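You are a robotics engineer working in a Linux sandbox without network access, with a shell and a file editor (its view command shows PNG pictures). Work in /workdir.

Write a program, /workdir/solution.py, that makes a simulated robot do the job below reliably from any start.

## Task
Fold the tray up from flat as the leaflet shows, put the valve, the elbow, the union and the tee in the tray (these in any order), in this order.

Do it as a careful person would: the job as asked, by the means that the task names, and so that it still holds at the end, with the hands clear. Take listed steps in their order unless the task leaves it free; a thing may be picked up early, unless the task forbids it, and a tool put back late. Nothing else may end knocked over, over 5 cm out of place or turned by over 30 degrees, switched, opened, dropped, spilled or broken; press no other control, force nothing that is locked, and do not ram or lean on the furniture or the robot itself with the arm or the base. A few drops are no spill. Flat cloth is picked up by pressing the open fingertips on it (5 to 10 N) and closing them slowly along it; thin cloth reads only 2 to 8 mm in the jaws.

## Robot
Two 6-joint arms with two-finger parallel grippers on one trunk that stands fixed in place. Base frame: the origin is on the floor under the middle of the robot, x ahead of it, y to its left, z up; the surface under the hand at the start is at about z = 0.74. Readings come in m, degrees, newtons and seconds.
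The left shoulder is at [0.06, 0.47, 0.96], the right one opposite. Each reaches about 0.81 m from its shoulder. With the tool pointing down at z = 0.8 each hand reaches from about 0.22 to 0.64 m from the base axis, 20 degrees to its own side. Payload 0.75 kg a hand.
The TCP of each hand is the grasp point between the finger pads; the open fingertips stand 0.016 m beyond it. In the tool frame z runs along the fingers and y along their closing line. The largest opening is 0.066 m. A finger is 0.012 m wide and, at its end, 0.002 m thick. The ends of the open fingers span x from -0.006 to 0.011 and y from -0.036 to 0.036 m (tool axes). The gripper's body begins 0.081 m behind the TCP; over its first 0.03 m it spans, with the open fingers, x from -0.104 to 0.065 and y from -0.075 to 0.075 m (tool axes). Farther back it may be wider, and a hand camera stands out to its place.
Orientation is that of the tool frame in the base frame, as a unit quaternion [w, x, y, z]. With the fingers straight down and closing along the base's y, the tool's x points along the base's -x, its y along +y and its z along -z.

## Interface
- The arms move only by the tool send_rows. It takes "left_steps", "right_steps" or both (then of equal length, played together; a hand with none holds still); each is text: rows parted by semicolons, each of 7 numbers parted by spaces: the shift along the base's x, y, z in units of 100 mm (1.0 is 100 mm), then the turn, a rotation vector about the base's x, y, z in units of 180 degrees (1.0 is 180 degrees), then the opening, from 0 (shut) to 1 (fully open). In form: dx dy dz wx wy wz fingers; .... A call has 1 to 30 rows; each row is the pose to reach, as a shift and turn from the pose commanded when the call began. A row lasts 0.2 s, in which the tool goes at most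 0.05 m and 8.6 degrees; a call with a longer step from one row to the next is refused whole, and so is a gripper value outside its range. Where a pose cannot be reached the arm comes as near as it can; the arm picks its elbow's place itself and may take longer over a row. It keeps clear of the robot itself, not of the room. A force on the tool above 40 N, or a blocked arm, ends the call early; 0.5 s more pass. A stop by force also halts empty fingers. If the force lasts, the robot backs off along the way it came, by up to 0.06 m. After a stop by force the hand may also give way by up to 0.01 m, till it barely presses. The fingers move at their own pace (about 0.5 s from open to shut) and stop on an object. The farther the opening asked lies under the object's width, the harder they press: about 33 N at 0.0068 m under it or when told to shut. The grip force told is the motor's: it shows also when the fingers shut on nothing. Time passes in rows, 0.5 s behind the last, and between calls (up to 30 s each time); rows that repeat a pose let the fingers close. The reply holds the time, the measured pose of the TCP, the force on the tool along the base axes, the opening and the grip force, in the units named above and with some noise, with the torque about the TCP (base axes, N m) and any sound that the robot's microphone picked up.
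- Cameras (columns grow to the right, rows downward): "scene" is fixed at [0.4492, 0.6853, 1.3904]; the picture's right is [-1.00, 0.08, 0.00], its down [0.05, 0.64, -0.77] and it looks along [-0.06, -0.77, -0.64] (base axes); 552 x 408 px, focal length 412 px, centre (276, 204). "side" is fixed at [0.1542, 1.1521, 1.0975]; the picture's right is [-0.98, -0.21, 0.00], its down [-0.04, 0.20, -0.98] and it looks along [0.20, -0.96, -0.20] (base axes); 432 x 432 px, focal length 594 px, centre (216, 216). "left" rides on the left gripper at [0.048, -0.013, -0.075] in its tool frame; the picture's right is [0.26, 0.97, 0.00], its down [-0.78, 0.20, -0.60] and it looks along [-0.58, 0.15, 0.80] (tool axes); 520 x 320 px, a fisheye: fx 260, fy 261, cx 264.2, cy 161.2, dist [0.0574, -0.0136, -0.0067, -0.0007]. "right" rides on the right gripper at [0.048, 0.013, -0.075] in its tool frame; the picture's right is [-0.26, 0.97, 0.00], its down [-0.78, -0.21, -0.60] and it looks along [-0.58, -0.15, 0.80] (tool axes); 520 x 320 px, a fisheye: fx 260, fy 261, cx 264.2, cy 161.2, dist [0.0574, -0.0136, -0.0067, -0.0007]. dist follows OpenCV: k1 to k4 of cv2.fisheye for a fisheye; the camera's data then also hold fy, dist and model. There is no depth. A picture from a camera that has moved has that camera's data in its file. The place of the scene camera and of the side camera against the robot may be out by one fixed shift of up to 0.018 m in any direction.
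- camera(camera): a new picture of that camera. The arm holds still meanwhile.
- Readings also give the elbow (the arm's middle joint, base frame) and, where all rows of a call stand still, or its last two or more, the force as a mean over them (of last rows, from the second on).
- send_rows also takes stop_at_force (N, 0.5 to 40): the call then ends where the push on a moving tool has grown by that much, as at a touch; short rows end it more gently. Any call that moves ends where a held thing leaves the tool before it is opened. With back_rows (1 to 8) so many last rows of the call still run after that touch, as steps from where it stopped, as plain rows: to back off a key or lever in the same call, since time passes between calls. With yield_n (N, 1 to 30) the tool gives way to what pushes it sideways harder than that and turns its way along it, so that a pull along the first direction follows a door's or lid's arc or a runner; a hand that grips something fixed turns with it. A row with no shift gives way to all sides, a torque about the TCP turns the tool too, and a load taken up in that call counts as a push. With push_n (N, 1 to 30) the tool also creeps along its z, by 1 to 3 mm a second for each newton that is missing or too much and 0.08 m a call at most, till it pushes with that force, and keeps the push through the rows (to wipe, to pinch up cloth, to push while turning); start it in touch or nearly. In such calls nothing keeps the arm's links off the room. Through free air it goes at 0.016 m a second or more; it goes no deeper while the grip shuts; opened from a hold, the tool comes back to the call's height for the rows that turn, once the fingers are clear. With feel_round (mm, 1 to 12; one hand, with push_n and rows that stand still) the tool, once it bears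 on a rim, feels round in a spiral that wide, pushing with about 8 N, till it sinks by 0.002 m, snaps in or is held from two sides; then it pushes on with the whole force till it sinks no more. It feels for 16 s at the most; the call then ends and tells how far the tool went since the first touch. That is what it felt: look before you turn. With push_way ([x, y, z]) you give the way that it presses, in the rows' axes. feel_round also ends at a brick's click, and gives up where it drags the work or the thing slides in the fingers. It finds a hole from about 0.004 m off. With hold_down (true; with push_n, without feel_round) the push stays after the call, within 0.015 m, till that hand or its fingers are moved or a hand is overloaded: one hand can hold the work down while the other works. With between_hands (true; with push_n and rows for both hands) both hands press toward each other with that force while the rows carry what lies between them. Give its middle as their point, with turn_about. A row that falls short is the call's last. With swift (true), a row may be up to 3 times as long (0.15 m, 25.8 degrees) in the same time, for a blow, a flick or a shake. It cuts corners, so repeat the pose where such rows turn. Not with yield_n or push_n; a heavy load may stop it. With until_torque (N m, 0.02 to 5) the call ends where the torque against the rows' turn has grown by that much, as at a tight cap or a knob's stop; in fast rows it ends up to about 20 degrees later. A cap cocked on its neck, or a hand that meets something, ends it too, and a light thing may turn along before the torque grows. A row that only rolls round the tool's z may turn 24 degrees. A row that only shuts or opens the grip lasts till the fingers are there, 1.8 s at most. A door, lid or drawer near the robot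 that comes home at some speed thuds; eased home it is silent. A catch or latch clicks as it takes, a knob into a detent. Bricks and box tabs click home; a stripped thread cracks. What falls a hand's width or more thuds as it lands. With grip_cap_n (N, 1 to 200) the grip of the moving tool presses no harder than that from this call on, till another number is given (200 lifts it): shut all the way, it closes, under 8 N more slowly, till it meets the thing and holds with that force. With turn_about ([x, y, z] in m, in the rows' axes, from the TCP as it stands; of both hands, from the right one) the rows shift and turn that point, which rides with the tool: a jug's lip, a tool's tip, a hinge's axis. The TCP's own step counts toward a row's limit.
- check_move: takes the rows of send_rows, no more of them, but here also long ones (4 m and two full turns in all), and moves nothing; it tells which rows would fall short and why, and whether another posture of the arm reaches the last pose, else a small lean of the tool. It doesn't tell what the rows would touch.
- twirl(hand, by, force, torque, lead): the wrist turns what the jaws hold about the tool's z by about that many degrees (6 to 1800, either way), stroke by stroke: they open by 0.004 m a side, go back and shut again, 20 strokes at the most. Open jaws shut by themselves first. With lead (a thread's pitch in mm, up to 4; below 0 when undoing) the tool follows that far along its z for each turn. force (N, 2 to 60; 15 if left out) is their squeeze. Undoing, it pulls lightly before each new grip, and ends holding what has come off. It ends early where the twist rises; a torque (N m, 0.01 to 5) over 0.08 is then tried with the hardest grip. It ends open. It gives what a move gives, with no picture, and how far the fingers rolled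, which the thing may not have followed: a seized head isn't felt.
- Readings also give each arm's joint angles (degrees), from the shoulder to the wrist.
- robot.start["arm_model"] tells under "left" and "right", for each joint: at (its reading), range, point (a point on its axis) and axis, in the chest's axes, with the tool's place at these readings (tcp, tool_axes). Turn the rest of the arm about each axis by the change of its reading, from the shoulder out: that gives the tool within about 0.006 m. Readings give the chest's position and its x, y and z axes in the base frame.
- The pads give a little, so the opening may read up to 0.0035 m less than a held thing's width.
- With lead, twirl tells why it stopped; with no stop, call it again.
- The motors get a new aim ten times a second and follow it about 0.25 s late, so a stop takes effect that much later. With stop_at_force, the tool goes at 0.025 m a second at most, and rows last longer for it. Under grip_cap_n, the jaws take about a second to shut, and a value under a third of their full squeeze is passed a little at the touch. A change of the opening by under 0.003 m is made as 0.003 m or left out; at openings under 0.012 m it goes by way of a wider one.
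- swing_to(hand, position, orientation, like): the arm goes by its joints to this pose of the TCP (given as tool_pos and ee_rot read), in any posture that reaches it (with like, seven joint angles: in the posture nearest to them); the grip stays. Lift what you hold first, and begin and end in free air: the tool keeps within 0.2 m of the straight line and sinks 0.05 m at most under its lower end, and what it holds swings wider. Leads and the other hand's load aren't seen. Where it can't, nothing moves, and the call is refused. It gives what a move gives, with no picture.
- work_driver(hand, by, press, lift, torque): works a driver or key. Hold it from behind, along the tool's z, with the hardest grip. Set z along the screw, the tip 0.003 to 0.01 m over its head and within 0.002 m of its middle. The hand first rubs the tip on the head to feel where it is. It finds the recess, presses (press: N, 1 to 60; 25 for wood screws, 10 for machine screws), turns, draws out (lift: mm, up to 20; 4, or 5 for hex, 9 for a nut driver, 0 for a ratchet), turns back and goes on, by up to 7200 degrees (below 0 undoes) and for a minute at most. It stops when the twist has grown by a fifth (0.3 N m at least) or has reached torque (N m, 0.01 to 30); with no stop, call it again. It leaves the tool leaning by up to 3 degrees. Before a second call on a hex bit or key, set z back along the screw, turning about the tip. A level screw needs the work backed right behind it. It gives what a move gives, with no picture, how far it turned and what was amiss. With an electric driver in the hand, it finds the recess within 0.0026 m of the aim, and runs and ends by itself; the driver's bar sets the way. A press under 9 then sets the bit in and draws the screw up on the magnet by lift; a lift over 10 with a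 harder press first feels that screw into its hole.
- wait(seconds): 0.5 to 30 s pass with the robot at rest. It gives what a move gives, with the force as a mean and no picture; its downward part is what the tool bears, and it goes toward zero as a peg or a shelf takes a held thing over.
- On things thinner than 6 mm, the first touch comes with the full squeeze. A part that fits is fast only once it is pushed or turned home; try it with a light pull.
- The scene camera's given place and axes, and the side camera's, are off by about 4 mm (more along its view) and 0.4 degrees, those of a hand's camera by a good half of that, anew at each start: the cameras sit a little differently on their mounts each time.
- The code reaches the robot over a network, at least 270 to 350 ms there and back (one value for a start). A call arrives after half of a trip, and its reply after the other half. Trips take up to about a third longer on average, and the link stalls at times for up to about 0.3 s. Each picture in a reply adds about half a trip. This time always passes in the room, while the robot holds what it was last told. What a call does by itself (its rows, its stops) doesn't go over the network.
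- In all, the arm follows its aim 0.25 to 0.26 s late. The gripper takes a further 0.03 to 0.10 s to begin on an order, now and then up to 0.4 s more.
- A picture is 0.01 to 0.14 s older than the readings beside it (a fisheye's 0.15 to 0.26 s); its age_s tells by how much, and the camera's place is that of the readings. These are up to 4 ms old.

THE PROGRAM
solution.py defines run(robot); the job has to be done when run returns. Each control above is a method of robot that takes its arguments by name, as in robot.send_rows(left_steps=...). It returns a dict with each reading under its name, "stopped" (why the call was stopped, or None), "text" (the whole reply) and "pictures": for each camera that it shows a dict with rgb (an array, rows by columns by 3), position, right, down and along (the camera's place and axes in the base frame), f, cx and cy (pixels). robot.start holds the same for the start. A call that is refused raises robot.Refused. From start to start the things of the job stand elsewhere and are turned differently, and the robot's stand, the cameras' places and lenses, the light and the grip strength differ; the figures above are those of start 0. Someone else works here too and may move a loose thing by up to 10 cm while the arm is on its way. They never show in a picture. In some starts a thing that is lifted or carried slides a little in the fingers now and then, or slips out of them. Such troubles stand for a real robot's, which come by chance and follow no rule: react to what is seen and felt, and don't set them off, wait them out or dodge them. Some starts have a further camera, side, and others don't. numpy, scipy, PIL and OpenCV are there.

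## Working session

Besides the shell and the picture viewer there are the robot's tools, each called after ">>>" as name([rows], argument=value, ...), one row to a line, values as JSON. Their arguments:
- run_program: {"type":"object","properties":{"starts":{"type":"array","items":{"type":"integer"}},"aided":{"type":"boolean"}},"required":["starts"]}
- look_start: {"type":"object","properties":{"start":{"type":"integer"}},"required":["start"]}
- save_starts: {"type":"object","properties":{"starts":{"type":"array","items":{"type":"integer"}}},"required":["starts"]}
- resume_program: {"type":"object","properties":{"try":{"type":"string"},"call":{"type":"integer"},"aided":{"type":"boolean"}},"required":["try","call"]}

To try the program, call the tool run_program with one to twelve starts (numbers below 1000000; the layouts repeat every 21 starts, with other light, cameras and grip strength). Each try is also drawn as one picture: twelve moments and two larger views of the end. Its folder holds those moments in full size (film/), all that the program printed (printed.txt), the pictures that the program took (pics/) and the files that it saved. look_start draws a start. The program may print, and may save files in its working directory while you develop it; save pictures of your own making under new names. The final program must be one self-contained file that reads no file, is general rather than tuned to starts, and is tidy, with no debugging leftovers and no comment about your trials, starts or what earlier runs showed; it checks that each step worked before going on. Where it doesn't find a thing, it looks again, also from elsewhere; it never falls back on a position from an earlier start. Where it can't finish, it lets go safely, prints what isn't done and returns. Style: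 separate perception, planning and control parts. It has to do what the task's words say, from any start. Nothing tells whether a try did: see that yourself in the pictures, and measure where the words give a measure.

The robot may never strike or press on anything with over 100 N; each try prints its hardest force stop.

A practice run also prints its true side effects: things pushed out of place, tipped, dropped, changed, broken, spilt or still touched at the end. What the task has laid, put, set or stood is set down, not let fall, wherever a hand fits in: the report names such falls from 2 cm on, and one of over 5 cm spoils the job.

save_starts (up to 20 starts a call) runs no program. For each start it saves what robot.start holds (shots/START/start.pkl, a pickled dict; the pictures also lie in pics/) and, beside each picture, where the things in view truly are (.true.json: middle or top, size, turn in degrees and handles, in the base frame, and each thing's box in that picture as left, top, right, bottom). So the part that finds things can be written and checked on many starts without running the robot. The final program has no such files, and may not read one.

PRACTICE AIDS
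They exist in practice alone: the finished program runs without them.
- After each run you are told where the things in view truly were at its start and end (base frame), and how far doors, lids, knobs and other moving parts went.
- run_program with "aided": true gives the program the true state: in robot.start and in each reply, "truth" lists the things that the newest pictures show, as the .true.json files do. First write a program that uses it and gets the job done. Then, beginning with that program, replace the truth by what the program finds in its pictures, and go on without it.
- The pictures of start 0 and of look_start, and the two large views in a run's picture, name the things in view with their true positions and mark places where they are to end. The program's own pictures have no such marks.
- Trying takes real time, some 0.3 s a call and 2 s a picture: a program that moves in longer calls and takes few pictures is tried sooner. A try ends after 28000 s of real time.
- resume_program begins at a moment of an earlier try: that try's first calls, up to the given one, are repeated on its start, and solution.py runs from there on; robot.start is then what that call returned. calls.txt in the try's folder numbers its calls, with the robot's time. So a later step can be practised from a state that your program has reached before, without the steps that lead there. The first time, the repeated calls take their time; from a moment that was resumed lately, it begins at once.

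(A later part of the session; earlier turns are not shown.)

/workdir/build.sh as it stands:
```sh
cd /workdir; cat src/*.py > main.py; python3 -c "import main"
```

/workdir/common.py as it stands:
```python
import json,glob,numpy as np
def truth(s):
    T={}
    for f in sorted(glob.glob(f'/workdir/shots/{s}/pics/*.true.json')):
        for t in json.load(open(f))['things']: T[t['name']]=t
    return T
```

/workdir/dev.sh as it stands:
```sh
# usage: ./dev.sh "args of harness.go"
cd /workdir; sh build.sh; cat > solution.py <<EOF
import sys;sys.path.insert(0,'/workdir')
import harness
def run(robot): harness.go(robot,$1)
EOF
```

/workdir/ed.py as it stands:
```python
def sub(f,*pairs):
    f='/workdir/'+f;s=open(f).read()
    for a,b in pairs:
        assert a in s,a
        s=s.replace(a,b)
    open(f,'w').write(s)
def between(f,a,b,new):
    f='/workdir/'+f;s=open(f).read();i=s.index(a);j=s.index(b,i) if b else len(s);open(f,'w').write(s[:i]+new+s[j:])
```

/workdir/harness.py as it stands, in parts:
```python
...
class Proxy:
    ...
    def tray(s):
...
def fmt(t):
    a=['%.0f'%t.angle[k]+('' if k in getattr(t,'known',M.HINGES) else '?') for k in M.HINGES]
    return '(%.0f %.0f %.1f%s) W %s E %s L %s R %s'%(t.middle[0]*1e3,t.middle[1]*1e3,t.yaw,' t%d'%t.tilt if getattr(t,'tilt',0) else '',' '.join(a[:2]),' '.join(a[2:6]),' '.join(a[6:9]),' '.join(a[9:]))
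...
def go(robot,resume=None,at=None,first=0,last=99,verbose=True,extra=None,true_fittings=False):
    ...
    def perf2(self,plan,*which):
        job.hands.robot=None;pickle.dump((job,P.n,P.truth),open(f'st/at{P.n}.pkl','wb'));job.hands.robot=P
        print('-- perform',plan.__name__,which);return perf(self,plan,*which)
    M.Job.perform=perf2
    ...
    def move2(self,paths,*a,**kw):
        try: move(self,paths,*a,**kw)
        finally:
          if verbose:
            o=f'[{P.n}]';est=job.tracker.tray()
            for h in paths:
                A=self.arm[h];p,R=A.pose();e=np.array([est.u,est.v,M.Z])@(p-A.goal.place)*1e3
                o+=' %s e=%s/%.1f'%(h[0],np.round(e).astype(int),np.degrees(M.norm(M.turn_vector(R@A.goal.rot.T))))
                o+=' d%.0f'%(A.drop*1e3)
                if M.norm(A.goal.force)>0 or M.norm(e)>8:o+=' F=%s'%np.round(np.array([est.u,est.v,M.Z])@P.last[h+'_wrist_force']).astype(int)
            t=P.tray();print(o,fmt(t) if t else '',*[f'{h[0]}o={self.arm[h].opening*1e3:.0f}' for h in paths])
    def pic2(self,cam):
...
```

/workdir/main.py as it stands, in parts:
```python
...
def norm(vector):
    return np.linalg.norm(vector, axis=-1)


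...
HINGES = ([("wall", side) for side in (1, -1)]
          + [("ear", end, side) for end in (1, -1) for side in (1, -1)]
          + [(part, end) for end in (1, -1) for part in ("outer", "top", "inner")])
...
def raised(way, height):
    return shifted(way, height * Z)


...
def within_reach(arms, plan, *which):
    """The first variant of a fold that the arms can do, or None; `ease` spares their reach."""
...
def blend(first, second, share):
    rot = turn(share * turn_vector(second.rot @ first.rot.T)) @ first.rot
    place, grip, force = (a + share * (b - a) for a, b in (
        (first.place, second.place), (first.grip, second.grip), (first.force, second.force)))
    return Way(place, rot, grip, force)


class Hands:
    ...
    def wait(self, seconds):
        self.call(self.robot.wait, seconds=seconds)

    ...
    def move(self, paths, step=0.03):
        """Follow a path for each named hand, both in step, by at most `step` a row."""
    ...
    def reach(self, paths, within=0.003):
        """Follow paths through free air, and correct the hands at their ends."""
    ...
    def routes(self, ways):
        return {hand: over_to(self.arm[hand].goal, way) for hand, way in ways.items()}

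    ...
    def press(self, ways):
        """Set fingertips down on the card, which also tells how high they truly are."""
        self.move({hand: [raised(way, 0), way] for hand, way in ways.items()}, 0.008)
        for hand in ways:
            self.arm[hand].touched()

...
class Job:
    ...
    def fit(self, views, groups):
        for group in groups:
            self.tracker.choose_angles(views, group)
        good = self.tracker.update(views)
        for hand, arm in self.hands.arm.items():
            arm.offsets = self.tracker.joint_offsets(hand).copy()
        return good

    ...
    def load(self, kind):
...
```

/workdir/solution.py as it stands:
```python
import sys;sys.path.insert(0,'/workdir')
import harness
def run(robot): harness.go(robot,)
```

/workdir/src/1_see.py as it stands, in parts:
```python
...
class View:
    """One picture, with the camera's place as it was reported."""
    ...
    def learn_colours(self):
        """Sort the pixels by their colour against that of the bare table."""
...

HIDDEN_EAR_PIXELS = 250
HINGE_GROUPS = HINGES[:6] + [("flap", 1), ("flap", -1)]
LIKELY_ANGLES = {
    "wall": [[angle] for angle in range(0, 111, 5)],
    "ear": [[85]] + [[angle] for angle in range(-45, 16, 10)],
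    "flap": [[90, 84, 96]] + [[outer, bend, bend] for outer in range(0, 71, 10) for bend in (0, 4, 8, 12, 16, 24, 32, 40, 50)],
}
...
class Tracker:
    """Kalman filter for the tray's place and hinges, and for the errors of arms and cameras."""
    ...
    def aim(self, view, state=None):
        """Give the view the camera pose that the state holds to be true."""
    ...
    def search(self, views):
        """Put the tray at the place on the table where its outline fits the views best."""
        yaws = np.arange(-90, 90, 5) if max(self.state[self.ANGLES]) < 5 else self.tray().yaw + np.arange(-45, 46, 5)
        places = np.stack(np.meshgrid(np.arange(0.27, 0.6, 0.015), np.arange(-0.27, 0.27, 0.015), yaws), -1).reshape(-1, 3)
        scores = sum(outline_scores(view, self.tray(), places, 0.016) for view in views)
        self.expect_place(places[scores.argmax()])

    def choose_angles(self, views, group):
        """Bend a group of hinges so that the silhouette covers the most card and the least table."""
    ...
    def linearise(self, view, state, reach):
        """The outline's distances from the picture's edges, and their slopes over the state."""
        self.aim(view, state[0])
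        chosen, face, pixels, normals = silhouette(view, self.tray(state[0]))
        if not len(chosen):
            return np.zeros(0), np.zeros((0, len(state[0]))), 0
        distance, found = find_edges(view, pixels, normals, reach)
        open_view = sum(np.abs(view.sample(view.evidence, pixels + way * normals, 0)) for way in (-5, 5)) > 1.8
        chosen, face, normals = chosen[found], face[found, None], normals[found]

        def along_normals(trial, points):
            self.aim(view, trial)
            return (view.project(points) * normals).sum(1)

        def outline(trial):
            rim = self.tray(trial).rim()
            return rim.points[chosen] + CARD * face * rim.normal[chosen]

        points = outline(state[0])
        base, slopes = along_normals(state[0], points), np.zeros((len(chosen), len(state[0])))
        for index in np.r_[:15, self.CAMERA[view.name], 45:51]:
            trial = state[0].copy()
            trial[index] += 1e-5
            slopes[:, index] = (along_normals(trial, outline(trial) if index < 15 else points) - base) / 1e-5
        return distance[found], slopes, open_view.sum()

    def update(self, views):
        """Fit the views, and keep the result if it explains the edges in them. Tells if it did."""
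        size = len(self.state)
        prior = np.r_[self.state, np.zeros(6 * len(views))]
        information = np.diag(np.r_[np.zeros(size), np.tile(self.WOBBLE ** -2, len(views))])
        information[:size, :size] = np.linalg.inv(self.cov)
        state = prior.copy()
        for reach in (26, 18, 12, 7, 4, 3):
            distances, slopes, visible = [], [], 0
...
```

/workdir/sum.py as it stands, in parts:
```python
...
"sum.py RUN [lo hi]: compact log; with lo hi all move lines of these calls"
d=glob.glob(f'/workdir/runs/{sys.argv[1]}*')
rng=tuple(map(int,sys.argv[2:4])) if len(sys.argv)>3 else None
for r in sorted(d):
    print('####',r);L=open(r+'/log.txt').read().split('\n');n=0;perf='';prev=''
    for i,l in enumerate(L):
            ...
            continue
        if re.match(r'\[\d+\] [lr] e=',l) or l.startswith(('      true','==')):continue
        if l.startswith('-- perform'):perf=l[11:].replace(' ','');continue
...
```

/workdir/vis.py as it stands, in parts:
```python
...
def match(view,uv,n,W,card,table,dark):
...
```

```bash
cd /workdir; cat > ops.py <<'EOF'
import sys,glob,re
"ops.py RUN PLAN [filter]: the move lines of each such fold, compact"
for r in sorted(glob.glob(f'/workdir/runs/{sys.argv[1]}*')):
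    L=open(r+'/log.txt').read().split('\n');on=False
    for l in L:
        if l.startswith('-- perform'):
            on=sys.argv[2] in l.replace(' ','')
            if on:print('#',r.split('/')[-1],l[11:])
        elif ' FIT ' in l and on and seen>4:on=False
        if not on:seen=0;continue
        if re.match(r'\[\d+\] [lr] e=',l):
            seen+=1
            if 'F=' not in l:continue
            l=re.sub(r' [lr]o=\d+| d-?\d+|\?','',l);l=l.replace('-0 ','0 ')
            if len(sys.argv)>3:l=re.sub(sys.argv[3],'',l)
            print(re.sub(r'\s+',' ',l))
        elif '!!' in l:print(l[:90])
EOF
python3 ops.py 056 'fold_ear(1,-1)' ' L .*' | cut -c1-110;  python3 ops.py 056 'raise_wall(-1' ' L .*' | cut -c1-110 | awk '/^#/{n=0} n++<7'
```

```text
# 056_start42 fold_ear (1, -1)
[155] r e=[-1 0 -1]/0.2 F=[-1 0 20] (413 7 16.8) W 86 91 E 78 -40 -39 -40
[156] r e=[-1 0 0]/0.2 F=[-2 -1 24] (413 7 16.8) W 86 91 E 78 -40 -39 -40
[157] l e=[-2 0 2]/0.6 F=[ 4 -1 1] (413 7 16.8) W 86 91 E 78 142 -39 -40
[159] r e=[-1 0 0]/0.2 F=[-4 -3 9] l e=[-2 0 1]/0.4 (413 7 16.8) W 86 84 E 78 85 -39 -40
# 056_start50 fold_ear (1, -1)
[216] r e=[0 0 0]/0.4 F=[-2 -1 18] (428 3 20.4) W 85 94 E 76 -45 -40 -45
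[217] r e=[0 0 0]/0.3 F=[-1 0 21] (428 3 20.4) W 85 94 E 76 -45 -40 -45
[218] l e=[12 8 0]/1.7 F=[28 -4 17] (456 -22 9.7) W 85 95 E 76 25 -40 -45
[220] r e=[-5 3 1]/0.7 F=[-2 2 5] l e=[0 1 0]/0.5 (449 -17 8.6) W 85 93 E 76 5 -40 -45
# 056_start53 fold_ear (1, -1)
[143] r e=[-1 -1 0]/0.4 F=[-3 -1 20] (439 7 11.5) W 85 90 E 80 -39 -37 -39
[144] r e=[-1 -1 0]/0.4 F=[-2 -1 23] (439 7 11.5) W 85 90 E 80 -39 -37 -39
[145] l e=[-3 1 2]/0.2 F=[ 4 -1 1] (439 7 11.5) W 85 90 E 80 135 -37 -39
[147] r e=[-1 -1 0]/0.4 F=[-2 -3 10] l e=[-2 2 2]/0.1 (439 7 11.5) W 85 84 E 80 81 -37 -39
# 056_start62 fold_ear (1, -1)
[149] r e=[-1 0 0]/0.4 F=[-1 2 18] (414 2 18.6) W 83 94 E 77 -42 -39 -42
[150] r e=[-1 0 0]/0.4 F=[-1 1 23] (414 2 18.6) W 83 94 E 77 -42 -39 -42
[151] l e=[8 5 3]/1.2 F=[27 -5 19] (425 -8 14.5) W 83 92 E 76 110 -39 -42
[153] r e=[-11 5 0]/1.1 F=[-3 -2 6] l e=[-1 1 0]/0.3 (425 -8 14.5) W 83 88 E 76 66 -39 -42
# 056_start42 raise_wall (-1, 159)
[124] l e=[ 0 -2 -3]/0.4 F=[-3 1 14] (412 6 16.8) W 93 19 E -39 0 -39 0
[125] l e=[ 0 -1 -1]/0.5 F=[-2 0 25] (412 6 16.8) W 93 19 E -39 0 -39 0
[126] r e=[-4 3 -1]/0.6 F=[-2 -6 -4] (412 6 16.8) W 93 72 E -39 0 -39 0
[127] r e=[-4 -4 5]/1.2 F=[-11 -19 24] (412 6 16.8) W 93 146 E -39 -23 -39 -23
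[128] r e=[-4 0 -2]/1.4 F=[ 2 -3 15] (412 7 16.8) W 93 158 E -39 -65 -39 -65
[130] r e=[-4 0 -3]/1.4 F=[ 0 -2 8] (412 6 16.8) W 93 159 E -39 -73 -39 -73
# 056_start46 raise_wall (-1, 159)
[115] l e=[ 2 0 -2]/0.5 F=[ 1 -1 18] (417 0 16.8) W 94 19 E -40 0 -40 0
[116] l e=[ 2 1 -1]/0.5 F=[ 4 2 30] (417 0 16.8) W 94 19 E -40 0 -40 0
[117] r e=[ 0 0 -1]/0.5 F=[ 0 -6 -2] (418 1 16.8) W 94 76 E -40 0 -40 0
   !! 118 stopped in row 12 (left hand): the force on the tool passed its limit at 40 N (t
[118] r e=[ 2 -10 6]/1.8 F=[-1 0 5] (419 3 18.1) W 93 143 E -40 -20 -40 -20
# 056_start46 raise_wall (-1, 163)
[134] l e=[ 2 -2 -1]/0.5 F=[-1 0 17] (449 19 24.3) W 93 80 E -40 -6 -40 -6
[135] l e=[ 2 -1 0]/0.4 F=[ 0 1 28] (449 19 24.3) W 93 80 E -40 -6 -40 -6
[136] r e=[-3 5 4]/0.5 F=[ 0 -3 0] (449 19 24.3) W 93 84 E -40 -6 -40 -6
   !! 137 stopped in row 13 (left hand): the force on the tool passed its limit at 40 N (t
[137] r e=[-2 -3 9]/1.1 F=[0 2 4] (450 21 24.8) W 93 150 E -40 -41 -40 -41
# 056_start46 raise_wall (-1, 167)
# 056_start46 raise_wall (-1, 171)
# 056_start50 raise_wall (-1, 159)
[118] l e=[ 1 0 -3]/0.3 F=[ 0 0 15] (433 0 15.2) W 94 21 E -40 0 -40 0
[119] l e=[ 1 0 -1]/0.2 F=[ 1 2 27] (433 0 15.2) W 94 21 E -40 0 -40 0
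[120] r e=[-4 5 0]/0.5 F=[-4 -9 -1] (433 0 15.2) W 94 78 E -40 0 -40 0
   !! 121 stopped in row 12 (left hand): the force on the tool passed its limit at 40 N (t
[121] r e=[ 0 -6 7]/1.7 F=[1 2 4] (435 2 16.3) W 94 144 E -40 -23 -40 -23
# 056_start50 raise_wall (-1, 163)
[159] l e=[-2 2 -2]/0.6 F=[-3 2 15] (468 18 23.0) W 94 80 E -40 -8 -40 -8
[160] l e=[-2 2 0]/0.7 F=[-6 2 21] (468 18 23.0) W 94 79 E -40 -8 -40 -8
[161] r e=[-3 6 1]/0.7 F=[ 0 -5 0] (468 18 23.0) W 94 79 E -40 -8 -40 -8
[162] r e=[-2 -1 6]/1.4 F=[ -6 -16 24] (470 20 23.7) W 93 152 E -40 -45 -40 -45
[163] r e=[-3 1 0]/1.3 F=[ 0 -2 22] (470 20 23.7) W 93 161 E -40 -77 -40 -77
[165] r e=[-3 1 0]/1.4 F=[-1 -2 21] (470 20 23.7) W 93 161 E -40 -78 -40 -78
# 056_start53 raise_wall (-1, 159)
[113] l e=[ 0 0 -4]/0.3 F=[ 0 2 14] (437 6 11.0) W 93 19 E -37 0 -37 0
[114] l e=[ 0 0 -1]/0.4 F=[ 1 2 26] (437 6 11.0) W 93 19 E -37 0 -37 0
[115] r e=[-2 2 -2]/0.2 F=[-3 -6 -2] (438 7 11.0) W 93 70 E -37 0 -37 0
[116] r e=[-3 -4 4]/1.3 F=[-11 -16 26] (438 7 11.0) W 93 146 E -37 -23 -37 -23
[117] r e=[-3 -1 -2]/0.9 F=[ 0 -4 17] (438 7 11.0) W 93 157 E -37 -63 -37 -63
[119] r e=[-3 0 -3]/0.9 F=[ 1 -3 8] (438 7 11.5) W 93 159 E -37 -73 -37 -73
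# 056_start62 raise_wall (-1, 159)
[115] l e=[-1 -1 -3]/0.3 F=[-1 2 14] (407 1 16.3) W 93 19 E -39 0 -39 0
[116] l e=[ 0 -1 -1]/0.2 F=[-2 2 24] (407 1 16.3) W 93 19 E -39 0 -39 0
[117] r e=[-1 1 -1]/0.3 F=[-1 -9 -3] (408 1 16.8) W 93 79 E -39 0 -39 0
[118] r e=[ 1 -6 4]/1.5 F=[-10 -20 25] (410 3 17.5) W 93 149 E -39 -30 -39 -30
[119] r e=[ 0 -2 -3]/1.4 F=[ 1 -5 15] (410 3 17.5) W 93 160 E -39 -72 -39 -72
[121] r e=[ 0 -2 -2]/1.3 F=[ 0 -5 10] (410 3 17.5) W 93 160 E -39 -75 -39 -75
```

```bash
cd /workdir; sh build.sh; python3 clear.py; python3 ops.py 05[256] 'fold_ear' ' L .*' | awk '/^#/{printf "\n%s %s%s ", $2,$4,$5; n=0; next} {n++; if(n==2||n==3||n==4){match($0,/W [0-9]+ [0-9]+/); printf "| %s ", substr($0,RSTART,RLENGTH); if(n==3){match($0,/F=\[[^]]*\]/); printf "%s", substr($0,RSTART,RLENGTH)}}}' | sort -k2,2 | cut -c1-90; ls runs/056_start46/st | grep at
```

```text
crease_wall (1,) 0 67 (13, 18, 'worker finger', 'holder bar')
crease_wall (-1,) 0 51 (14, 18, 'worker bar', 'holder dummy')
raise_wall (1, 160) 0 41 (13, 19, 'worker dummy', 'holder bar')
raise_wall (-1, 160) 0 25 (13, 19, 'worker dummy', 'holder bar')
fold_ear (1, 1) 0 42 (0, 20, 'worker bar', 'holder bar')
fold_ear (1, -1) 0 43 (0, 20, 'worker bar', 'holder bar')
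crease_flap (1,) 0 142 (19, 20, 'worker finger', 'holder bar')
raise_flap (1,) 0 63 (20, 25, 'worker bar', 'holder bar')
roll_flap (1,) 0 28 (14, 34, 'worker bar', 'holder bar')
roll_flap (-1,) 0 28 (14, 34, 'worker bar', 'holder bar')
press_flap (1,) 0 23 (7, 14, 'worker dummy', 'holder bar')
crease_wall (1,) 1 67 (13, 18, 'worker finger', 'holder bar')
crease_wall (-1,) 1 51 (14, 18, 'worker bar', 'holder dummy')
raise_wall (1, 160) 1 52 (13, 19, 'worker dummy', 'holder bar')
raise_wall (-1, 160) 1 41 (13, 19, 'worker dummy', 'holder bar')
fold_ear (1, 1) 1 26 (0, 20, 'worker bar', 'holder bar')
fold_ear (1, -1) 1 47 (14, 20, 'worker bar', 'holder bar')
crease_flap (1,) 1 150 (19, 20, 'worker finger', 'holder bar')
raise_flap (1,) 1 70 (20, 25, 'worker bar', 'holder bar')
roll_flap (1,) 1 36 (13, 34, 'worker bar', 'holder bar')
roll_flap (-1,) 1 36 (13, 34, 'worker bar', 'holder bar')
press_flap (1,) 1 56 (7, 14, 'worker dummy', 'holder bar')

052_start20 (-1,-1) |  | W 85 76 F=[ 0 2 18]|  
052_start3 (-1,-1) |  |  | W 83 85 
055_start44 (-1,-1) | W 85 87 | W 85 92 F=[-3 -3 2]| W 85 85 
056_start42 (-1,-1) | W 86 84 | W 86 88 F=[-2 -3 2]| W 86 83 
056_start50 (-1,-1) | W 86 88 | W 86 88 F=[-2 -3 1]| W 86 85 
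056_start53 (-1,-1) | W 86 84 | W 86 92 F=[-3 -3 2]| W 86 86 
056_start62 (-1,-1) | W 86 88 | W 86 92 F=[-13 -8 8]| W 86 88 
052_start20 (-1,1) |  |  | W 84 68 
052_start3 (-1,1) |  |  |  
055_start44 (-1,1) | W 85 87 | W 85 87 F=[-3 -4 1]| W 85 87 
056_start42 (-1,1) | W 87 84 | W 87 84 F=[-2 -4 0]| W 86 84 
056_start50 (-1,1) | W 87 92 | W 87 92 F=[-2 -3 1]| W 87 92 
056_start53 (-1,1) | W 86 84 | W 86 84 F=[-2 -4 2]| W 86 84 
056_start62 (-1,1) | W 86 88 | W 88 88 F=[-3 -4 1]| W 86 88 
052_start20 (1,-1) |  | W 84 77 F=[-2 -1 22]|  
052_start3 (1,-1) | W 76 82 |  |  
052_start3 (1,-1) | W 76 82 |  |  
055_start44 (1,-1) | W 85 92 | W 85 92 F=[ 4 -1 0]| W 85 87 
056_start42 (1,-1) | W 86 91 | W 86 91 F=[ 4 -1 1]| W 86 84 
056_start50 (1,-1) | W 85 94 | W 85 95 F=[28 -4 17]| W 85 93 
056_start53 (1,-1) | W 85 90 | W 85 90 F=[ 4 -1 1]| W 85 84 
056_start62 (1,-1) | W 83 94 | W 83 92 F=[27 -5 19]| W 83 88 
052_start20 (1,1) |  |  |  
052_start20 (1,1) |  |  | W 93 77 
052_start20 (1,1) | W 84 77 |  |  
052_start3 (1,1) | W 76 93 | W 76 93 F=[ 3 -2 1]| W 76 93 
052_start3 (1,1) | W 87 93 | W 77 93 F=[ 3 -3 0]
055_start44 (1,1) | W 87 94 | W 89 94 F=[ 3 -1 1]| W 85 94 
056_start42 (1,1) | W 89 94 | W 91 94 F=[ 4 -2 1]| W 86 94 
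056_start50 (1,1) 
056_start53 (1,1) | W 89 94 | W 90 94 F=[ 4 -2 1]| W 85 94 
056_start62 (1,1) | W 83 94 | W 85 94 F=[ 4 -1 1]| W 83 94 
at113.pkl
at132.pkl
at152.pkl
at161.pkl
at67.pkl
at80.pkl
at92.pkl
```

```bash
cd /workdir; python3 - <<'EOF'
from ed import *
sub('harness.py',("""            t=P.tray();print(o,fmt(t) if t else ''""","""            for h,A in self.arm.items():
                if h not in paths and M.norm(A.goal.force)>0 and h+'_wrist_force' in P.last:o+=' H=%s'%np.round(np.array([est.u,est.v,M.Z])@P.last[h+'_wrist_force']).astype(int)
            t=P.tray();print(o,fmt(t) if t else ''"""))
EOF
cat > exp.py <<'EOF'
import numpy as np,cv2,main as M
def f(job,P):
    hands=job.hands
    fold=M.within_reach(hands.arm,M.raise_wall,job.tray,-1,159)
    hands.reach(hands.routes({fold.holder: M.raised(fold.hold, 0.015), fold.worker: fold.ready}))
    hands.press({fold.holder: fold.hold._replace(force=-12*M.Z)})
    hands.move({fold.holder: [fold.hold._replace(force=-17*M.Z)]},0.012)
    hands.move({fold.worker: fold.strokes[0].path},0.008)
    p=fold.strokes[1].path
    hands.move({fold.worker: p[:4]},0.012)
    for a,b in zip(p[3:],p[4:]):
        for s in (0.33,0.66,1): hands.move({fold.worker:[M.blend(a,b,s)]},0.012)
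    for c in('scene','side'):
        try: cv2.imwrite(c+'.png',P.camera(camera=c)['pictures'][c]['rgb'][...,::-1])
        except Exception as e: print(e)
EOF
sh dev.sh "resume='056_start46',first=4,last=3,extra=__import__('exp').f"
```

```text
(no output)
```

>>> resume_program(try="056_start46", call=113, aided=true)

```text
start 46: the program ran to its end; ended at 293 s after 13 calls; force stops 0; side effects: van tray is still touched; van tray front is still touched; picture: runs/057_start46/film.png
truly, at the start (base frame, m): tray middle [0.412, 0.15, 0.741], turned -104.0 degrees; valve middle [0.475, 0.457, 0.763], turned -64.0 degrees; tray inside top [0.416, 0.149, 0.743], turned -104.0 degrees; elbow middle [0.362, -0.356, 0.752], turned 163.0 degrees; union middle [0.289, 0.365, 0.761], turned -18.0 degrees; tee middle [0.469, -0.212, 0.752], turned 156.0 degrees; tray right inner wall middle [0.362, -0.045, 0.741], turned to 0.0 degrees (shut 90.0, open 0.0); tray right wall top middle [0.37, -0.015, 0.741], turned to 0.0 degrees (shut 90.0, open 0.0); tray right front ear middle [0.282, 0.042, 0.741], turned to 0.0 degrees (shut 90.0, open 0.0); tray front wall middle [0.315, 0.175, 0.741], turned to 0.0 degrees (shut 90.0, open 0.0); tray right outer wall middle [0.378, 0.017, 0.741], turned to 0.0 degrees (shut 90.0, open 0.0); tray left front ear middle [0.35, 0.308, 0.741], turned to 0.0 degrees (shut 90.0, open 0.0); tray left outer wall middle [0.447, 0.283, 0.741], turned to 0.0 degrees (shut 90.0, open 0.0); tray left wall top middle [0.455, 0.315, 0.741], turned to 0.0 degrees (shut 90.0, open 0.0); tray left inner wall middle [0.463, 0.345, 0.741], turned to 0.0 degrees (shut 90.0, open 0.0); tray right back ear middle [0.474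, -0.007, 0.741], turned to 0.0 degrees (shut 90.0, open 0.0)
truly, at the end (base frame, m): tray middle [0.419, 0.0, 0.741], turned -72.0 degrees; valve middle [0.475, 0.457, 0.763], turned -64.0 degrees; tray inside top [0.423, 0.002, 0.743], turned -72.0 degrees; elbow middle [0.362, -0.356, 0.752], turned 163.0 degrees; union middle [0.292, 0.446, 0.761], turned -16.0 degrees; tee middle [0.473, -0.394, 0.752], turned 156.0 degrees; tray front wall middle [0.377, -0.013, 0.752], turned to 159.7 degrees (shut 90.0, open 0.0); tray back wall middle [0.485, 0.021, 0.771], turned to 93.6 degrees (shut 90.0, open 0.0); tray right front ear middle [0.4, -0.125, 0.78], turned to -73.9 degrees (shut 90.0, open 0.0); tray left outer wall middle [0.377, 0.131, 0.742], turned to 0.1 degrees (shut 90.0, open 0.0); tray right outer wall middle [0.46, -0.131, 0.742], turned to 0.0 degrees (shut 90.0, open 0.0); tray left front ear middle [0.331, 0.092, 0.78], turned to -73.9 degrees (shut 90.0, open 0.0); tray left back ear middle [0.466, 0.151, 0.771], turned to -40.0 degrees (shut 90.0, open 0.0); tray right back ear middle [0.544, -0.096, 0.771], turned to -40.0 degrees (shut 90.0, open 0.0); tray left wall top middle [0.367, 0.162, 0.742], turned to 0.1 degrees (shut 90.0, open 0.0); tray right wall top middle [0.47, -0.162, 0.742], turned to 0.1 degrees (shut 90.0, open 0.0)
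truly, parts that move: tray right inner wall turns from 90 (shut) to 0 (open) degrees: 0 at the start, 0 to 0 on the way, -0 at the end; tray right wall top turns from 90 (shut) to 0 (open) degrees: 0 at the start, 0 to 0.1 on the way, 0.1 at the end; tray right front ear turns from 90 (shut) to 0 (open) degrees: 0 at the start, -73.9 to 0.1 on the way, -73.9 at the end; tray front wall turns from 90 (shut) to 0 (open) degrees: 0 at the start, 0 to 159.7 on the way, 159.7 at the end; tray right outer wall turns from 90 (shut) to 0 (open) degrees: 0 at the start, 0 to 4.3 on the way, 0 at the end; tray left front ear turns from 90 (shut) to 0 (open) degrees: 0 at the start, -73.9 to 0 on the way, -73.9 at the end; tray left outer wall turns from 90 (shut) to 0 (open) degrees: 0 at the start, 0 to 3.6 on the way, 0.1 at the end; tray left wall top turns from 90 (shut) to 0 (open) degrees: 0 at the start, 0 to 0.1 on the way, 0.1 at the end
```

```bash
cd /workdir; cut -c1-130 runs/057_start46/log.txt; python3 -c "
import cv2,numpy as np
a=cv2.imread('runs/057_start46/scene.png');a=cv2.resize(a[90:330,150:420],None,fx=3,fy=3,interpolation=cv2.INTER_CUBIC)
import os
b=cv2.imread('runs/057_start46/side.png') if os.path.exists('runs/057_start46/side.png') else None
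cv2.imwrite('v/a.png',a if b is None else np.hstack([a,cv2.resize(b,(720,720))]))"
```

```text
== step 4 at call 113 t=269.6
UNDONE 5
[114] l e=[0 1 1]/0.4 d6 r e=[-1  1 -2]/0.3 d4 (417 0 16.8) W 94 19 E -40 -0 -40? 0 L 0 0 -0 R 0 0 -0? lo=0 ro=66
[115] l e=[ 2  0 -3]/0.4 d6 F=[ 3  0 19] (417 0 16.8) W 94 19 E -40 -0 -40? 0 L 0 0 -0 R 0 0 -0? lo=0
[116] l e=[ 2  0 -1]/0.5 d4 F=[ 4  1 24] (417 0 16.8) W 94 19 E -40 -0 -40? 0 L 0 0 -0 R 0 0 -0? lo=0
[117] r e=[ 0  0 -1]/0.4 d4 F=[-1 -6 -3] H=[ 2 -1 25] (418 0 16.8) W 94 75 E -40 -0 -40? 0 L 0 0 -0 R 0 0 -0? ro=66
[118] r e=[ 0 -5 -5]/0.8 d4 F=[-1 -8  2] H=[ 1  1 23] (419 0 17.5) W 94 127 E -40 -0 -40 0 L 0 0 -0? R 0 0 -0? ro=66
[119] r e=[ 0 -4 -5]/0.8 d4 F=[ 0 -8  2] H=[ 1  1 24] (419 0 17.5) W 94 133 E -40 -0 -40 -0 L 0 0 -0? R 0 0 -0? ro=66
[120] r e=[ 0 -5 -4]/1.3 d4 F=[ -4 -10   6] H=[ 1 -1 24] (419 0 17.5) W 94 137 E -40 -3 -40 -3 L 0 0 -0? R 0 0 -0? ro=66
[121] r e=[ 0 -6 -3]/1.3 d4 F=[ -4 -12   9] H=[ 0  0 24] (419 0 17.5) W 94 141 E -40 -11 -40 -11 L 0 0 -0? R 0 0 -0? ro=66
[122] r e=[ 0 -7 -2]/1.6 d4 F=[ -6 -15  13] H=[ 1  0 24] (419 0 17.5) W 94 144 E -40 -20 -40 -20 L 0 0 -0? R 0 0 -0? ro=66
[123] r e=[ 0 -7 -1]/1.9 d4 F=[ -8 -17  18] H=[ 1  1 22] (419 0 17.5) W 94 149 E -40 -32 -40 -32 L 0 0 -0? R 0 0 -0? ro=66
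[124] r e=[ 0 -6 -3]/1.5 d4 F=[ -4 -11  16] H=[ 2 -1 26] (419 0 17.5) W 94 158 E -40 -64 -40 -64 L 0 0 -0? R 0 0 -0? ro=66
```

View /workdir/v/a.png

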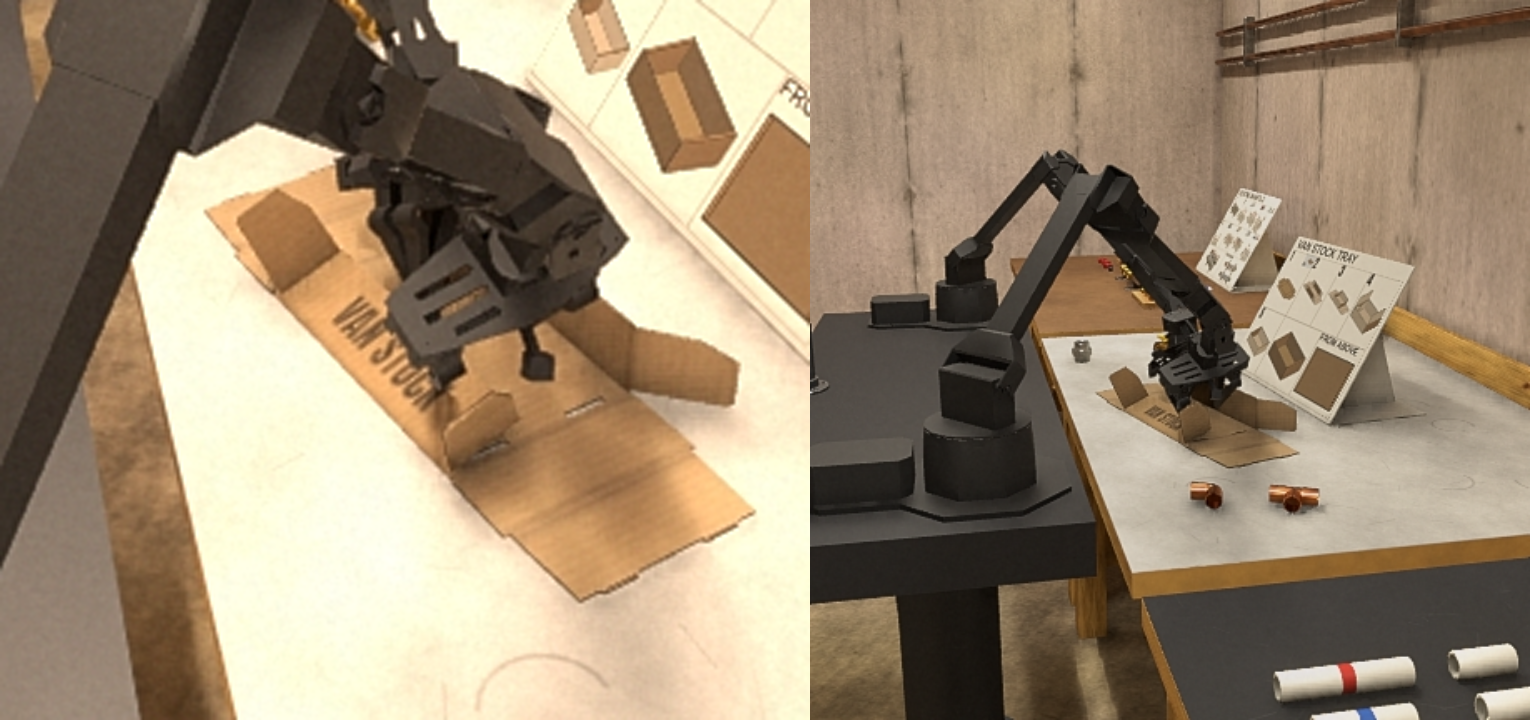

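```bash
cd /workdir; cat > exp.py <<'EOF'
import numpy as np,cv2,main as M
def f(job,P):
    hands=job.hands
    fold=M.within_reach(hands.arm,M.raise_wall,job.tray,-1,159)
    hands.reach(hands.routes({fold.holder: M.raised(fold.hold, 0.015), fold.worker: fold.ready}))
    hands.press({fold.holder: fold.hold._replace(force=-12*M.Z)})
    hands.move({fold.holder: [fold.hold._replace(force=-21*M.Z)]},0.012)
    hands.move({fold.worker: fold.strokes[0].path},0.008)
    p=fold.strokes[1].path
    print(P.last['text'])
    try: hands.move({fold.worker: p},0.012)
    except M.Trouble: pass
    print(P.last['text'])
    hands.wait(1);print(P.last['text'])
EOF
sh dev.sh "resume='056_start46',first=4,last=3,extra=__import__('exp').f"
```

```text
(no output)
```

>>> resume_program(try="056_start46", call=113, aided=true)

```text
start 46: the program ran to its end; ended at 288 s after 6 calls; force stops 0; side effects: van tray is still touched; van tray front is still touched; picture: runs/058_start46/film.png
truly, at the start (base frame, m): tray middle [0.412, 0.15, 0.741], turned -104.0 degrees; valve middle [0.475, 0.457, 0.763], turned -64.0 degrees; tray inside top [0.416, 0.149, 0.743], turned -104.0 degrees; elbow middle [0.362, -0.356, 0.752], turned 163.0 degrees; union middle [0.289, 0.365, 0.761], turned -18.0 degrees; tee middle [0.469, -0.212, 0.752], turned 156.0 degrees; tray right inner wall middle [0.362, -0.045, 0.741], turned to 0.0 degrees (shut 90.0, open 0.0); tray right wall top middle [0.37, -0.015, 0.741], turned to 0.0 degrees (shut 90.0, open 0.0); tray right front ear middle [0.282, 0.042, 0.741], turned to 0.0 degrees (shut 90.0, open 0.0); tray front wall middle [0.315, 0.175, 0.741], turned to 0.0 degrees (shut 90.0, open 0.0); tray right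 outer wall middle [0.378, 0.017, 0.741], turned to 0.0 degrees (shut 90.0, open 0.0); tray left front ear middle [0.35, 0.308, 0.741], turned to 0.0 degrees (shut 90.0, open 0.0); tray left outer wall middle [0.447, 0.283, 0.741], turned to 0.0 degrees (shut 90.0, open 0.0); tray left wall top middle [0.455, 0.315, 0.741], turned to 0.0 degrees (shut 90.0, open 0.0); tray left inner wall middle [0.463, 0.345, 0.741], turned to 0.0 degrees (shut 90.0, open 0.0); tray right back ear middle [0.474, -0.007, 0.741], turned to 0.0 degrees (shut 90.0, open 0.0)
truly, at the end (base frame, m): tray middle [0.418, 0.001, 0.741], turned -73.0 degrees; valve middle [0.475, 0.457, 0.763], turned -64.0 degrees; tray inside top [0.422, 0.002, 0.743], turned -73.0 degrees; elbow middle [0.362, -0.356, 0.752], turned 163.0 degrees; union middle [0.292, 0.446, 0.761], turned -16.0 degrees; tee middle [0.473, -0.394, 0.752], turned 156.0 degrees; tray front wall middle [0.376, -0.012, 0.752], turned to 159.7 degrees (shut 90.0, open 0.0); tray back wall middle [0.485, 0.022, 0.771], turned to 93.5 degrees (shut 90.0, open 0.0); tray right front ear middle [0.398, -0.124, 0.78], turned to -73.8 degrees (shut 90.0, open 0.0); tray left outer wall middle [0.377, 0.132, 0.742], turned to 0.4 degrees (shut 90.0, open 0.0); tray right outer wall middle [0.459, -0.13, 0.742], turned to 0.1 degrees (shut 90.0, open 0.0); tray left front ear middle [0.331, 0.093, 0.78], turned to -73.8 degrees (shut 90.0, open 0.0); tray left back ear middle [0.466, 0.152, 0.771], turned to -40.0 degrees (shut 90.0, open 0.0); tray right back ear middle [0.543, -0.096, 0.771], turned to -40.0 degrees (shut 90.0, open 0.0); tray right wall top middle [0.469, -0.161, 0.742], turned to 0.1 degrees (shut 90.0, open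 0.0); tray left wall top middle [0.368, 0.163, 0.742], turned to 0.1 degrees (shut 90.0, open 0.0)
truly, parts that move: tray right inner wall turns from 90 (shut) to 0 (open) degrees: 0 at the start, 0 to 0 on the way, -0 at the end; tray right wall top turns from 90 (shut) to 0 (open) degrees: 0 at the start, 0 to 0.1 on the way, 0.1 at the end; tray right front ear turns from 90 (shut) to 0 (open) degrees: 0 at the start, -73.8 to 0 on the way, -73.8 at the end; tray front wall turns from 90 (shut) to 0 (open) degrees: 0 at the start, 0 to 159.7 on the way, 159.7 at the end; tray right outer wall turns from 90 (shut) to 0 (open) degrees: 0 at the start, 0 to 0.2 on the way, 0.1 at the end; tray left front ear turns from 90 (shut) to 0 (open) degrees: 0 at the start, -73.8 to 0 on the way, -73.8 at the end; tray left outer wall turns from 90 (shut) to 0 (open) degrees: 0 at the start, 0 to 0.4 on the way, 0.4 at the end; tray left wall top turns from 90 (shut) to 0 (open) degrees: 0 at the start, 0 to 0.1 on the way, 0.1 at the end
```

```bash
cd /workdir; grep -v "torque\|elbow\|chest\|finger\|opening\|ee_rot" runs/058_start46/log.txt | cut -c1-150; tail -3 runs/058_start46/calls.txt | cut -c1-900
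```

```text
== step 4 at call 113 t=269.6
UNDONE 5
[114] l e=[1 2 0]/0.3 d6 r e=[ 0  1 -1]/0.4 d4 (417 0 16.8) W 94 19 E -40 -0 -40? 0 L 0 0 -0 R 0 0 -0? lo=0 ro=66
[115] l e=[ 2  1 -3]/0.3 d6 F=[ 0  0 18] (417 0 16.8) W 94 19 E -40 -0 -40? 0 L 0 0 -0 R 0 0 -0? lo=0
[116] l e=[ 1  1 -1]/0.2 d4 F=[ 1  0 28] (417 0 16.8) W 94 19 E -40 -0 -40? 0 L 0 0 -0 R 0 0 -0? lo=0
[117] r e=[ 0  0 -1]/0.5 d4 F=[-1 -6 -3] H=[ 2  0 30] (417 1 16.8) W 94 76 E -40 -0 -40? 0 L 0 0 -0 R 0 0 -0? ro=66
time: 282.4
left_tool_pos: [0.4233, 0.0435, 0.7632]
left_wrist_force: [-0.4, 1.7, 30.1]
left_joint angles: [38.9, 47.3, 0.0, 84.2, 54.1, 40.0, 26.6]
right_tool_pos: [0.3782, -0.0548, 0.8023]
right_wrist_force: [-5.1, -2.6, -3.0]
right_joint angles: [46.6, 33.3, 0.0, 99.3, 38.1, 26.2, -96.0]
right joints allow a turn about the tool's z of: [270.0, -80.0]
[118] r e=[  1 -10   2]/2.2 d4 F=[-13 -24  28] H=[ 0  1 28] (418 1 17.5) W 94 148 E -40 -27 -40 -27 L 0 0 -0? R 0 0 -0? ro=66
time: 285.7
left_tool_pos: [0.424, 0.0445, 0.763]
left_wrist_force: [1.3, 0.6, 27.6]
left_joint angles: [38.8, 47.3, 0.0, 84.2, 54.2, 40.0, 26.6]
right_tool_pos: [0.4224, -0.0402, 0.7861]
right_wrist_force: [-19.6, -19.0, 27.6]
right_joint angles: [43.4, 42.1, 0.0, 85.6, 34.9, 33.8, -93.8]
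right joints allow a turn about the tool's z of: [270.0, -80.0]
time: 287.6
left_tool_pos: [0.4239, 0.0444, 0.7632]
left_wrist_force: [1.0, 2.7, 30.3]
left_mean force: [0.05, 2.47, 29.92]
left_joint angles: [38.8, 47.3, 0.0, 84.2, 54.3, 40.0, 26.6]
right_tool_pos: [0.4257, -0.0396, 0.7795]
right_wrist_force: [-10.1, -7.4, 13.7]
right_mean force: [-10.18, -7.38, 16.13]
right_joint angles: [43.3, 43.2, 0.0, 84.9, 35.1, 33.1, -93.9]
117 282.4 s send_rows
118 285.7 s send_rows
119 287.6 s wait
```

```bash
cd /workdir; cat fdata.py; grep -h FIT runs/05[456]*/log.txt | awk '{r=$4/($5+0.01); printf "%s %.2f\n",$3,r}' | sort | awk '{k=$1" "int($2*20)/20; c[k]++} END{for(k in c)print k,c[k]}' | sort
```

```text
import pickle,glob,json,os,numpy as np,cv2
import main as M
from common import truth
class FakeArm: pass
def view_of(d):
    v=M.View(d['cam'],d['pic']);v.mount=d.get('mount')
    if 'state' in d:
        t=M.Tracker();t.state=d['state'];t.aim(v)
    v.learn_colours();return v
def load(f): return pickle.load(open(f,'rb'))
KINDS=('valve','union','elbow','tee')
def shot_views(s):
    st=pickle.load(open(f'/workdir/shots/{s}/start.pkl','rb'));out=[]
    for c in ('scene','left','right'):
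        v=M.View(c,st['pictures'][c]);v.learn_colours();v.tag=f's{s}{c[0]}';v.truth=truth(s);t=v.truth['tray'];v.tray=M.Tray(*t['centre'][:2],t['yaw']-90)
        v.seen=[t['name'] for t in json.load(open(f'/workdir/shots/{s}/pics/000_{c}.true.json'))['things']];out.append(v)
    return out
def run_views(pat,lo=0,hi=9999):
    out=[]
    for r in sorted(glob.glob(f'/workdir/runs/{pat}')):
        for f in sorted(glob.glob(r+'/st/pic*.pkl'),key=lambda f:int(f.split('pic')[-1][:-4])):
            n=int(f.split('pic')[-1][:-4])
            if lo<=n<=hi:
                d=load(f);v=view_of(d);v.tag=f"{os.path.basename(r).replace('_start','/')}:{n}";v.truth=d['truth'];v.tray=M.Tracker().tray(d['state']) if d['state'][0]!=.42 else d['tray'];v.seen=d['seen'];v.n=n;out.append(v)
    return out
def plan(v,c,h,half=0.05,res=0.001):
    a=np.arange(-half,half,res);px=v.project(M.table_grid(c[0]+a,c[1]+a,h)).astype(np.float32)
    return cv2.remap(v.rgb,px[...,0],px[...,1],cv2.INTER_LINEAR)
False 0.5 2
False 0.55 1
False 0.6 3
False 0.65 5
False 0.7 3
True 0.7 3
True 0.75 4
True 0.8 3
True 0.85 2
True 0.9 13
True 0.95 37
True 1 128
True 1.05 7
```

```bash
cd /workdir; python3 - <<'EOF'
from ed import *
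between('src/1_see.py','    def update(self, views):',None,'''    def solve(self, views):
        """The state that explains the edges in the views best, starting from the present one."""
        size = len(self.state)
        prior = np.r_[self.state, np.zeros(6 * len(views))]
        information = np.diag(np.r_[np.zeros(size), np.tile(self.WOBBLE ** -2, len(views))])
        information[:size, :size] = np.linalg.inv(self.cov)
        state, own = prior.copy(), [np.r_[:size, size + 6 * number + np.arange(6)] for number in range(len(views))]
        for reach in (26, 18, 12, 7, 4, 3):
            distances, slopes, visible = [], [], 0
            for view, indices in zip(views, own):
                distance, slope, count = self.linearise(view, state[indices], reach)
                slopes.append(np.zeros((len(distance), len(state))))
                slopes[-1][:, indices] = slope
                distances.append(distance)
                visible += count
            distances, slopes, step = np.concatenate(distances), np.vstack(slopes), np.zeros(len(state))
            for scale in np.maximum(reach / np.array([2, 3, 4]), 1.0):
                weight = 1 / (1 + ((distances - slopes @ step) / scale) ** 2) / max(scale, self.PIXEL_SIGMA) ** 2
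                hessian = information + slopes.T @ (slopes * weight[:, None])
                step = np.linalg.solve(hessian, slopes.T @ (weight * distances) - information @ (state - prior))
            state = state + step
        for view, indices in zip(views, own):
            self.aim(view, state[indices])
        matched = (np.abs(distances - slopes @ step) < 2).sum()
        return Fit(state[:size], np.linalg.inv(hessian)[:size, :size], matched / max(visible, 60))

    def update(self, views, groups=()):
        """Fit the views, not knowing how far the given groups of hinges are bent. Tells if it worked."""
        prior, fits = Fit(self.state, self.cov, LEAST_MATCH), []
        for lost in (False, True):
            self.state, self.cov = prior.state.copy(), prior.cov.copy()
            for view in views:
                self.aim(view)
            if lost or self.cov[0, 0] > 0.05 ** 2:
                self.search(views)
            for _ in range(3):
                for group in groups:
                    self.choose_angles(views, group)
                fits.append(self.solve(views))
                moved = np.abs(fits[-1].state - self.state)[self.PLACE]
                self.state[self.PLACE] = fits[-1].state[self.PLACE]
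                if (moved < (0.004, 0.004, 1.5)).all():
                    break
            if fits[-1].match > GOOD_MATCH:
                break
        best = fits[-1] if fits[-1].match > GOOD_MATCH else max([prior] + fits, key=lambda fit: fit.match)
        self.state, self.cov, self.match = best
        if best is not fits[-1]:
            for view in views:
                self.aim(view)
        return best is not prior
''')
sub('src/1_see.py',("state[0]","state"),("HIDDEN_EAR_PIXELS = 250\n","""Fit = namedtuple("Fit", "state cov match")
LEAST_MATCH, GOOD_MATCH = 0.8, 0.92
HIDDEN_EAR_PIXELS = 250
"""))
EOF
sh build.sh
cat > fittest.py <<'EOF'
import sys,glob,pickle,time,numpy as np,main as M
from multiprocessing import Pool
from harness import fmt
def sets(pat):
    for f in sorted(glob.glob(f'/workdir/runs/{pat}/st/fit*.pkl')):
        d=pickle.load(open(f,'rb'))
        if len(d['pics'])==2: yield f
def one(a):
    f,mode=a;d=pickle.load(open(f,'rb'));rng=np.random.default_rng(abs(hash((d['pics'][0],mode)))%1000 if 0 else d['pics'][0]);V=[]
    for n in d['pics']:
        p=pickle.load(open(f[:f.rindex('/')]+f'/pic{n}.pkl','rb'));v=M.View(p['cam'],p['pic']);v.mount=p['mount'];V.append(v)
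    true=p['tray'];T=M.Tracker();T.state,T.cov=p['state'].copy(),p['cov'].copy();tv=np.r_[true.middle[:2],true.yaw,[true.angle[h] for h in M.HINGES]]
    T.state[:15]=tv
    for v in V:T.aim(v);v.learn_colours()
    groups=[M.HINGE_GROUPS[i] for i in rng.choice(8,2,replace=False)] if mode!='all' else M.HINGE_GROUPS
    if mode!='calm':
        T.state[:3]+=rng.uniform(-1,1,3)*[.035,.035,14]
    for g in (groups if mode!='all' else groups[rng.integers(8):][:1]):
        hs=[(p,g[1]) for p in('outer','top','inner')] if g[0]=='flap' else [g];o=M.LIKELY_ANGLES[g[0]]
        for h,x in zip(hs,o[rng.integers(len(o))]):T.state[3+M.HINGES.index(h)]=x
    t=time.time();g=T.update(V,groups);e=np.abs(T.state[:15]-tv)
    tol=np.r_[.011,.011,3,6,6,[25]*4,[12,60,60]*2];bad=e>tol
    return f.split('/')[3][1:]+':'+f.split('fit')[-1][:-4],g,T.match,bad.any(),time.time()-t,fmt(T.tray()),fmt(true).replace('?','')
if __name__=='__main__':
    fs=list(sets(sys.argv[1]))[::int(sys.argv[3]) if len(sys.argv)>3 else 1]
    with Pool(2) as P:R=P.map(one,[(f,sys.argv[2]) for f in fs])
    for r in R:
        if r[3] or not r[1]:print(r[0],r[1],'%.2f'%r[2],r[5].replace('-0 ','0 '),'|',r[6].replace('-0 ','0 '))
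    print(len(R),'nofit',sum(not r[1] for r in R),'wrong',sum(r[1] and r[3] for r in R),'time %.1f'%np.mean([r[4] for r in R]),'match pct',np.percentile([r[2] for r in R],[5,20,50]).round(2))
EOF
export OMP_NUM_THREADS=1; python3 fittest.py '05[56]*' calm 2 | cut -c1-200;  python3 fittest.py '05[56]*' moved 2 | cut -c1-200 | tail -20
```

```text
56_start50:339 True 1.00 (455 -27 6.1) W 79 65 E 97 86 79 81 L 59 53 54 R 1 0 0 | (457 -25 7.0) W 79 64 E 97 96 80 82 L 59 53 127 R 0 0 -0
56_start53:282 True 0.92 (447 9 11.0) W 90 88 E 90 -44 90 89 L 90 79 99 R 89 84 96 | (443 8 10.0) W 89 89 E 90 90 90 90 L 90 80 99 R 90 80 99
67 nofit 0 wrong 2 time 0.4 match pct [0.94 0.99 1.  ]
56_start50:339 True 1.00 (455 -27 6.1) W 79 65 E 97 86 79 81 L 59 53 54 R 1 0 0 | (457 -25 7.0) W 79 64 E 97 96 80 82 L 59 53 127 R 0 0 -0
56_start53:282 True 0.92 (447 9 11.0) W 91 88 E 90 -44 90 89 L 90 79 99 R 89 84 96 | (443 8 10.0) W 89 89 E 90 90 90 90 L 90 80 99 R 90 80 99
56_start53:66 True 0.92 (442 4 11.6) W 0 7 E 0 0 0 -1 L 0 0 0 R 0 0 0 | (440 3 11.0) W 0 0 E 0 0 0 0 L 0 0 0 R 0 0 -0
67 nofit 0 wrong 3 time 0.7 match pct [0.95 0.99 1.  ]
```

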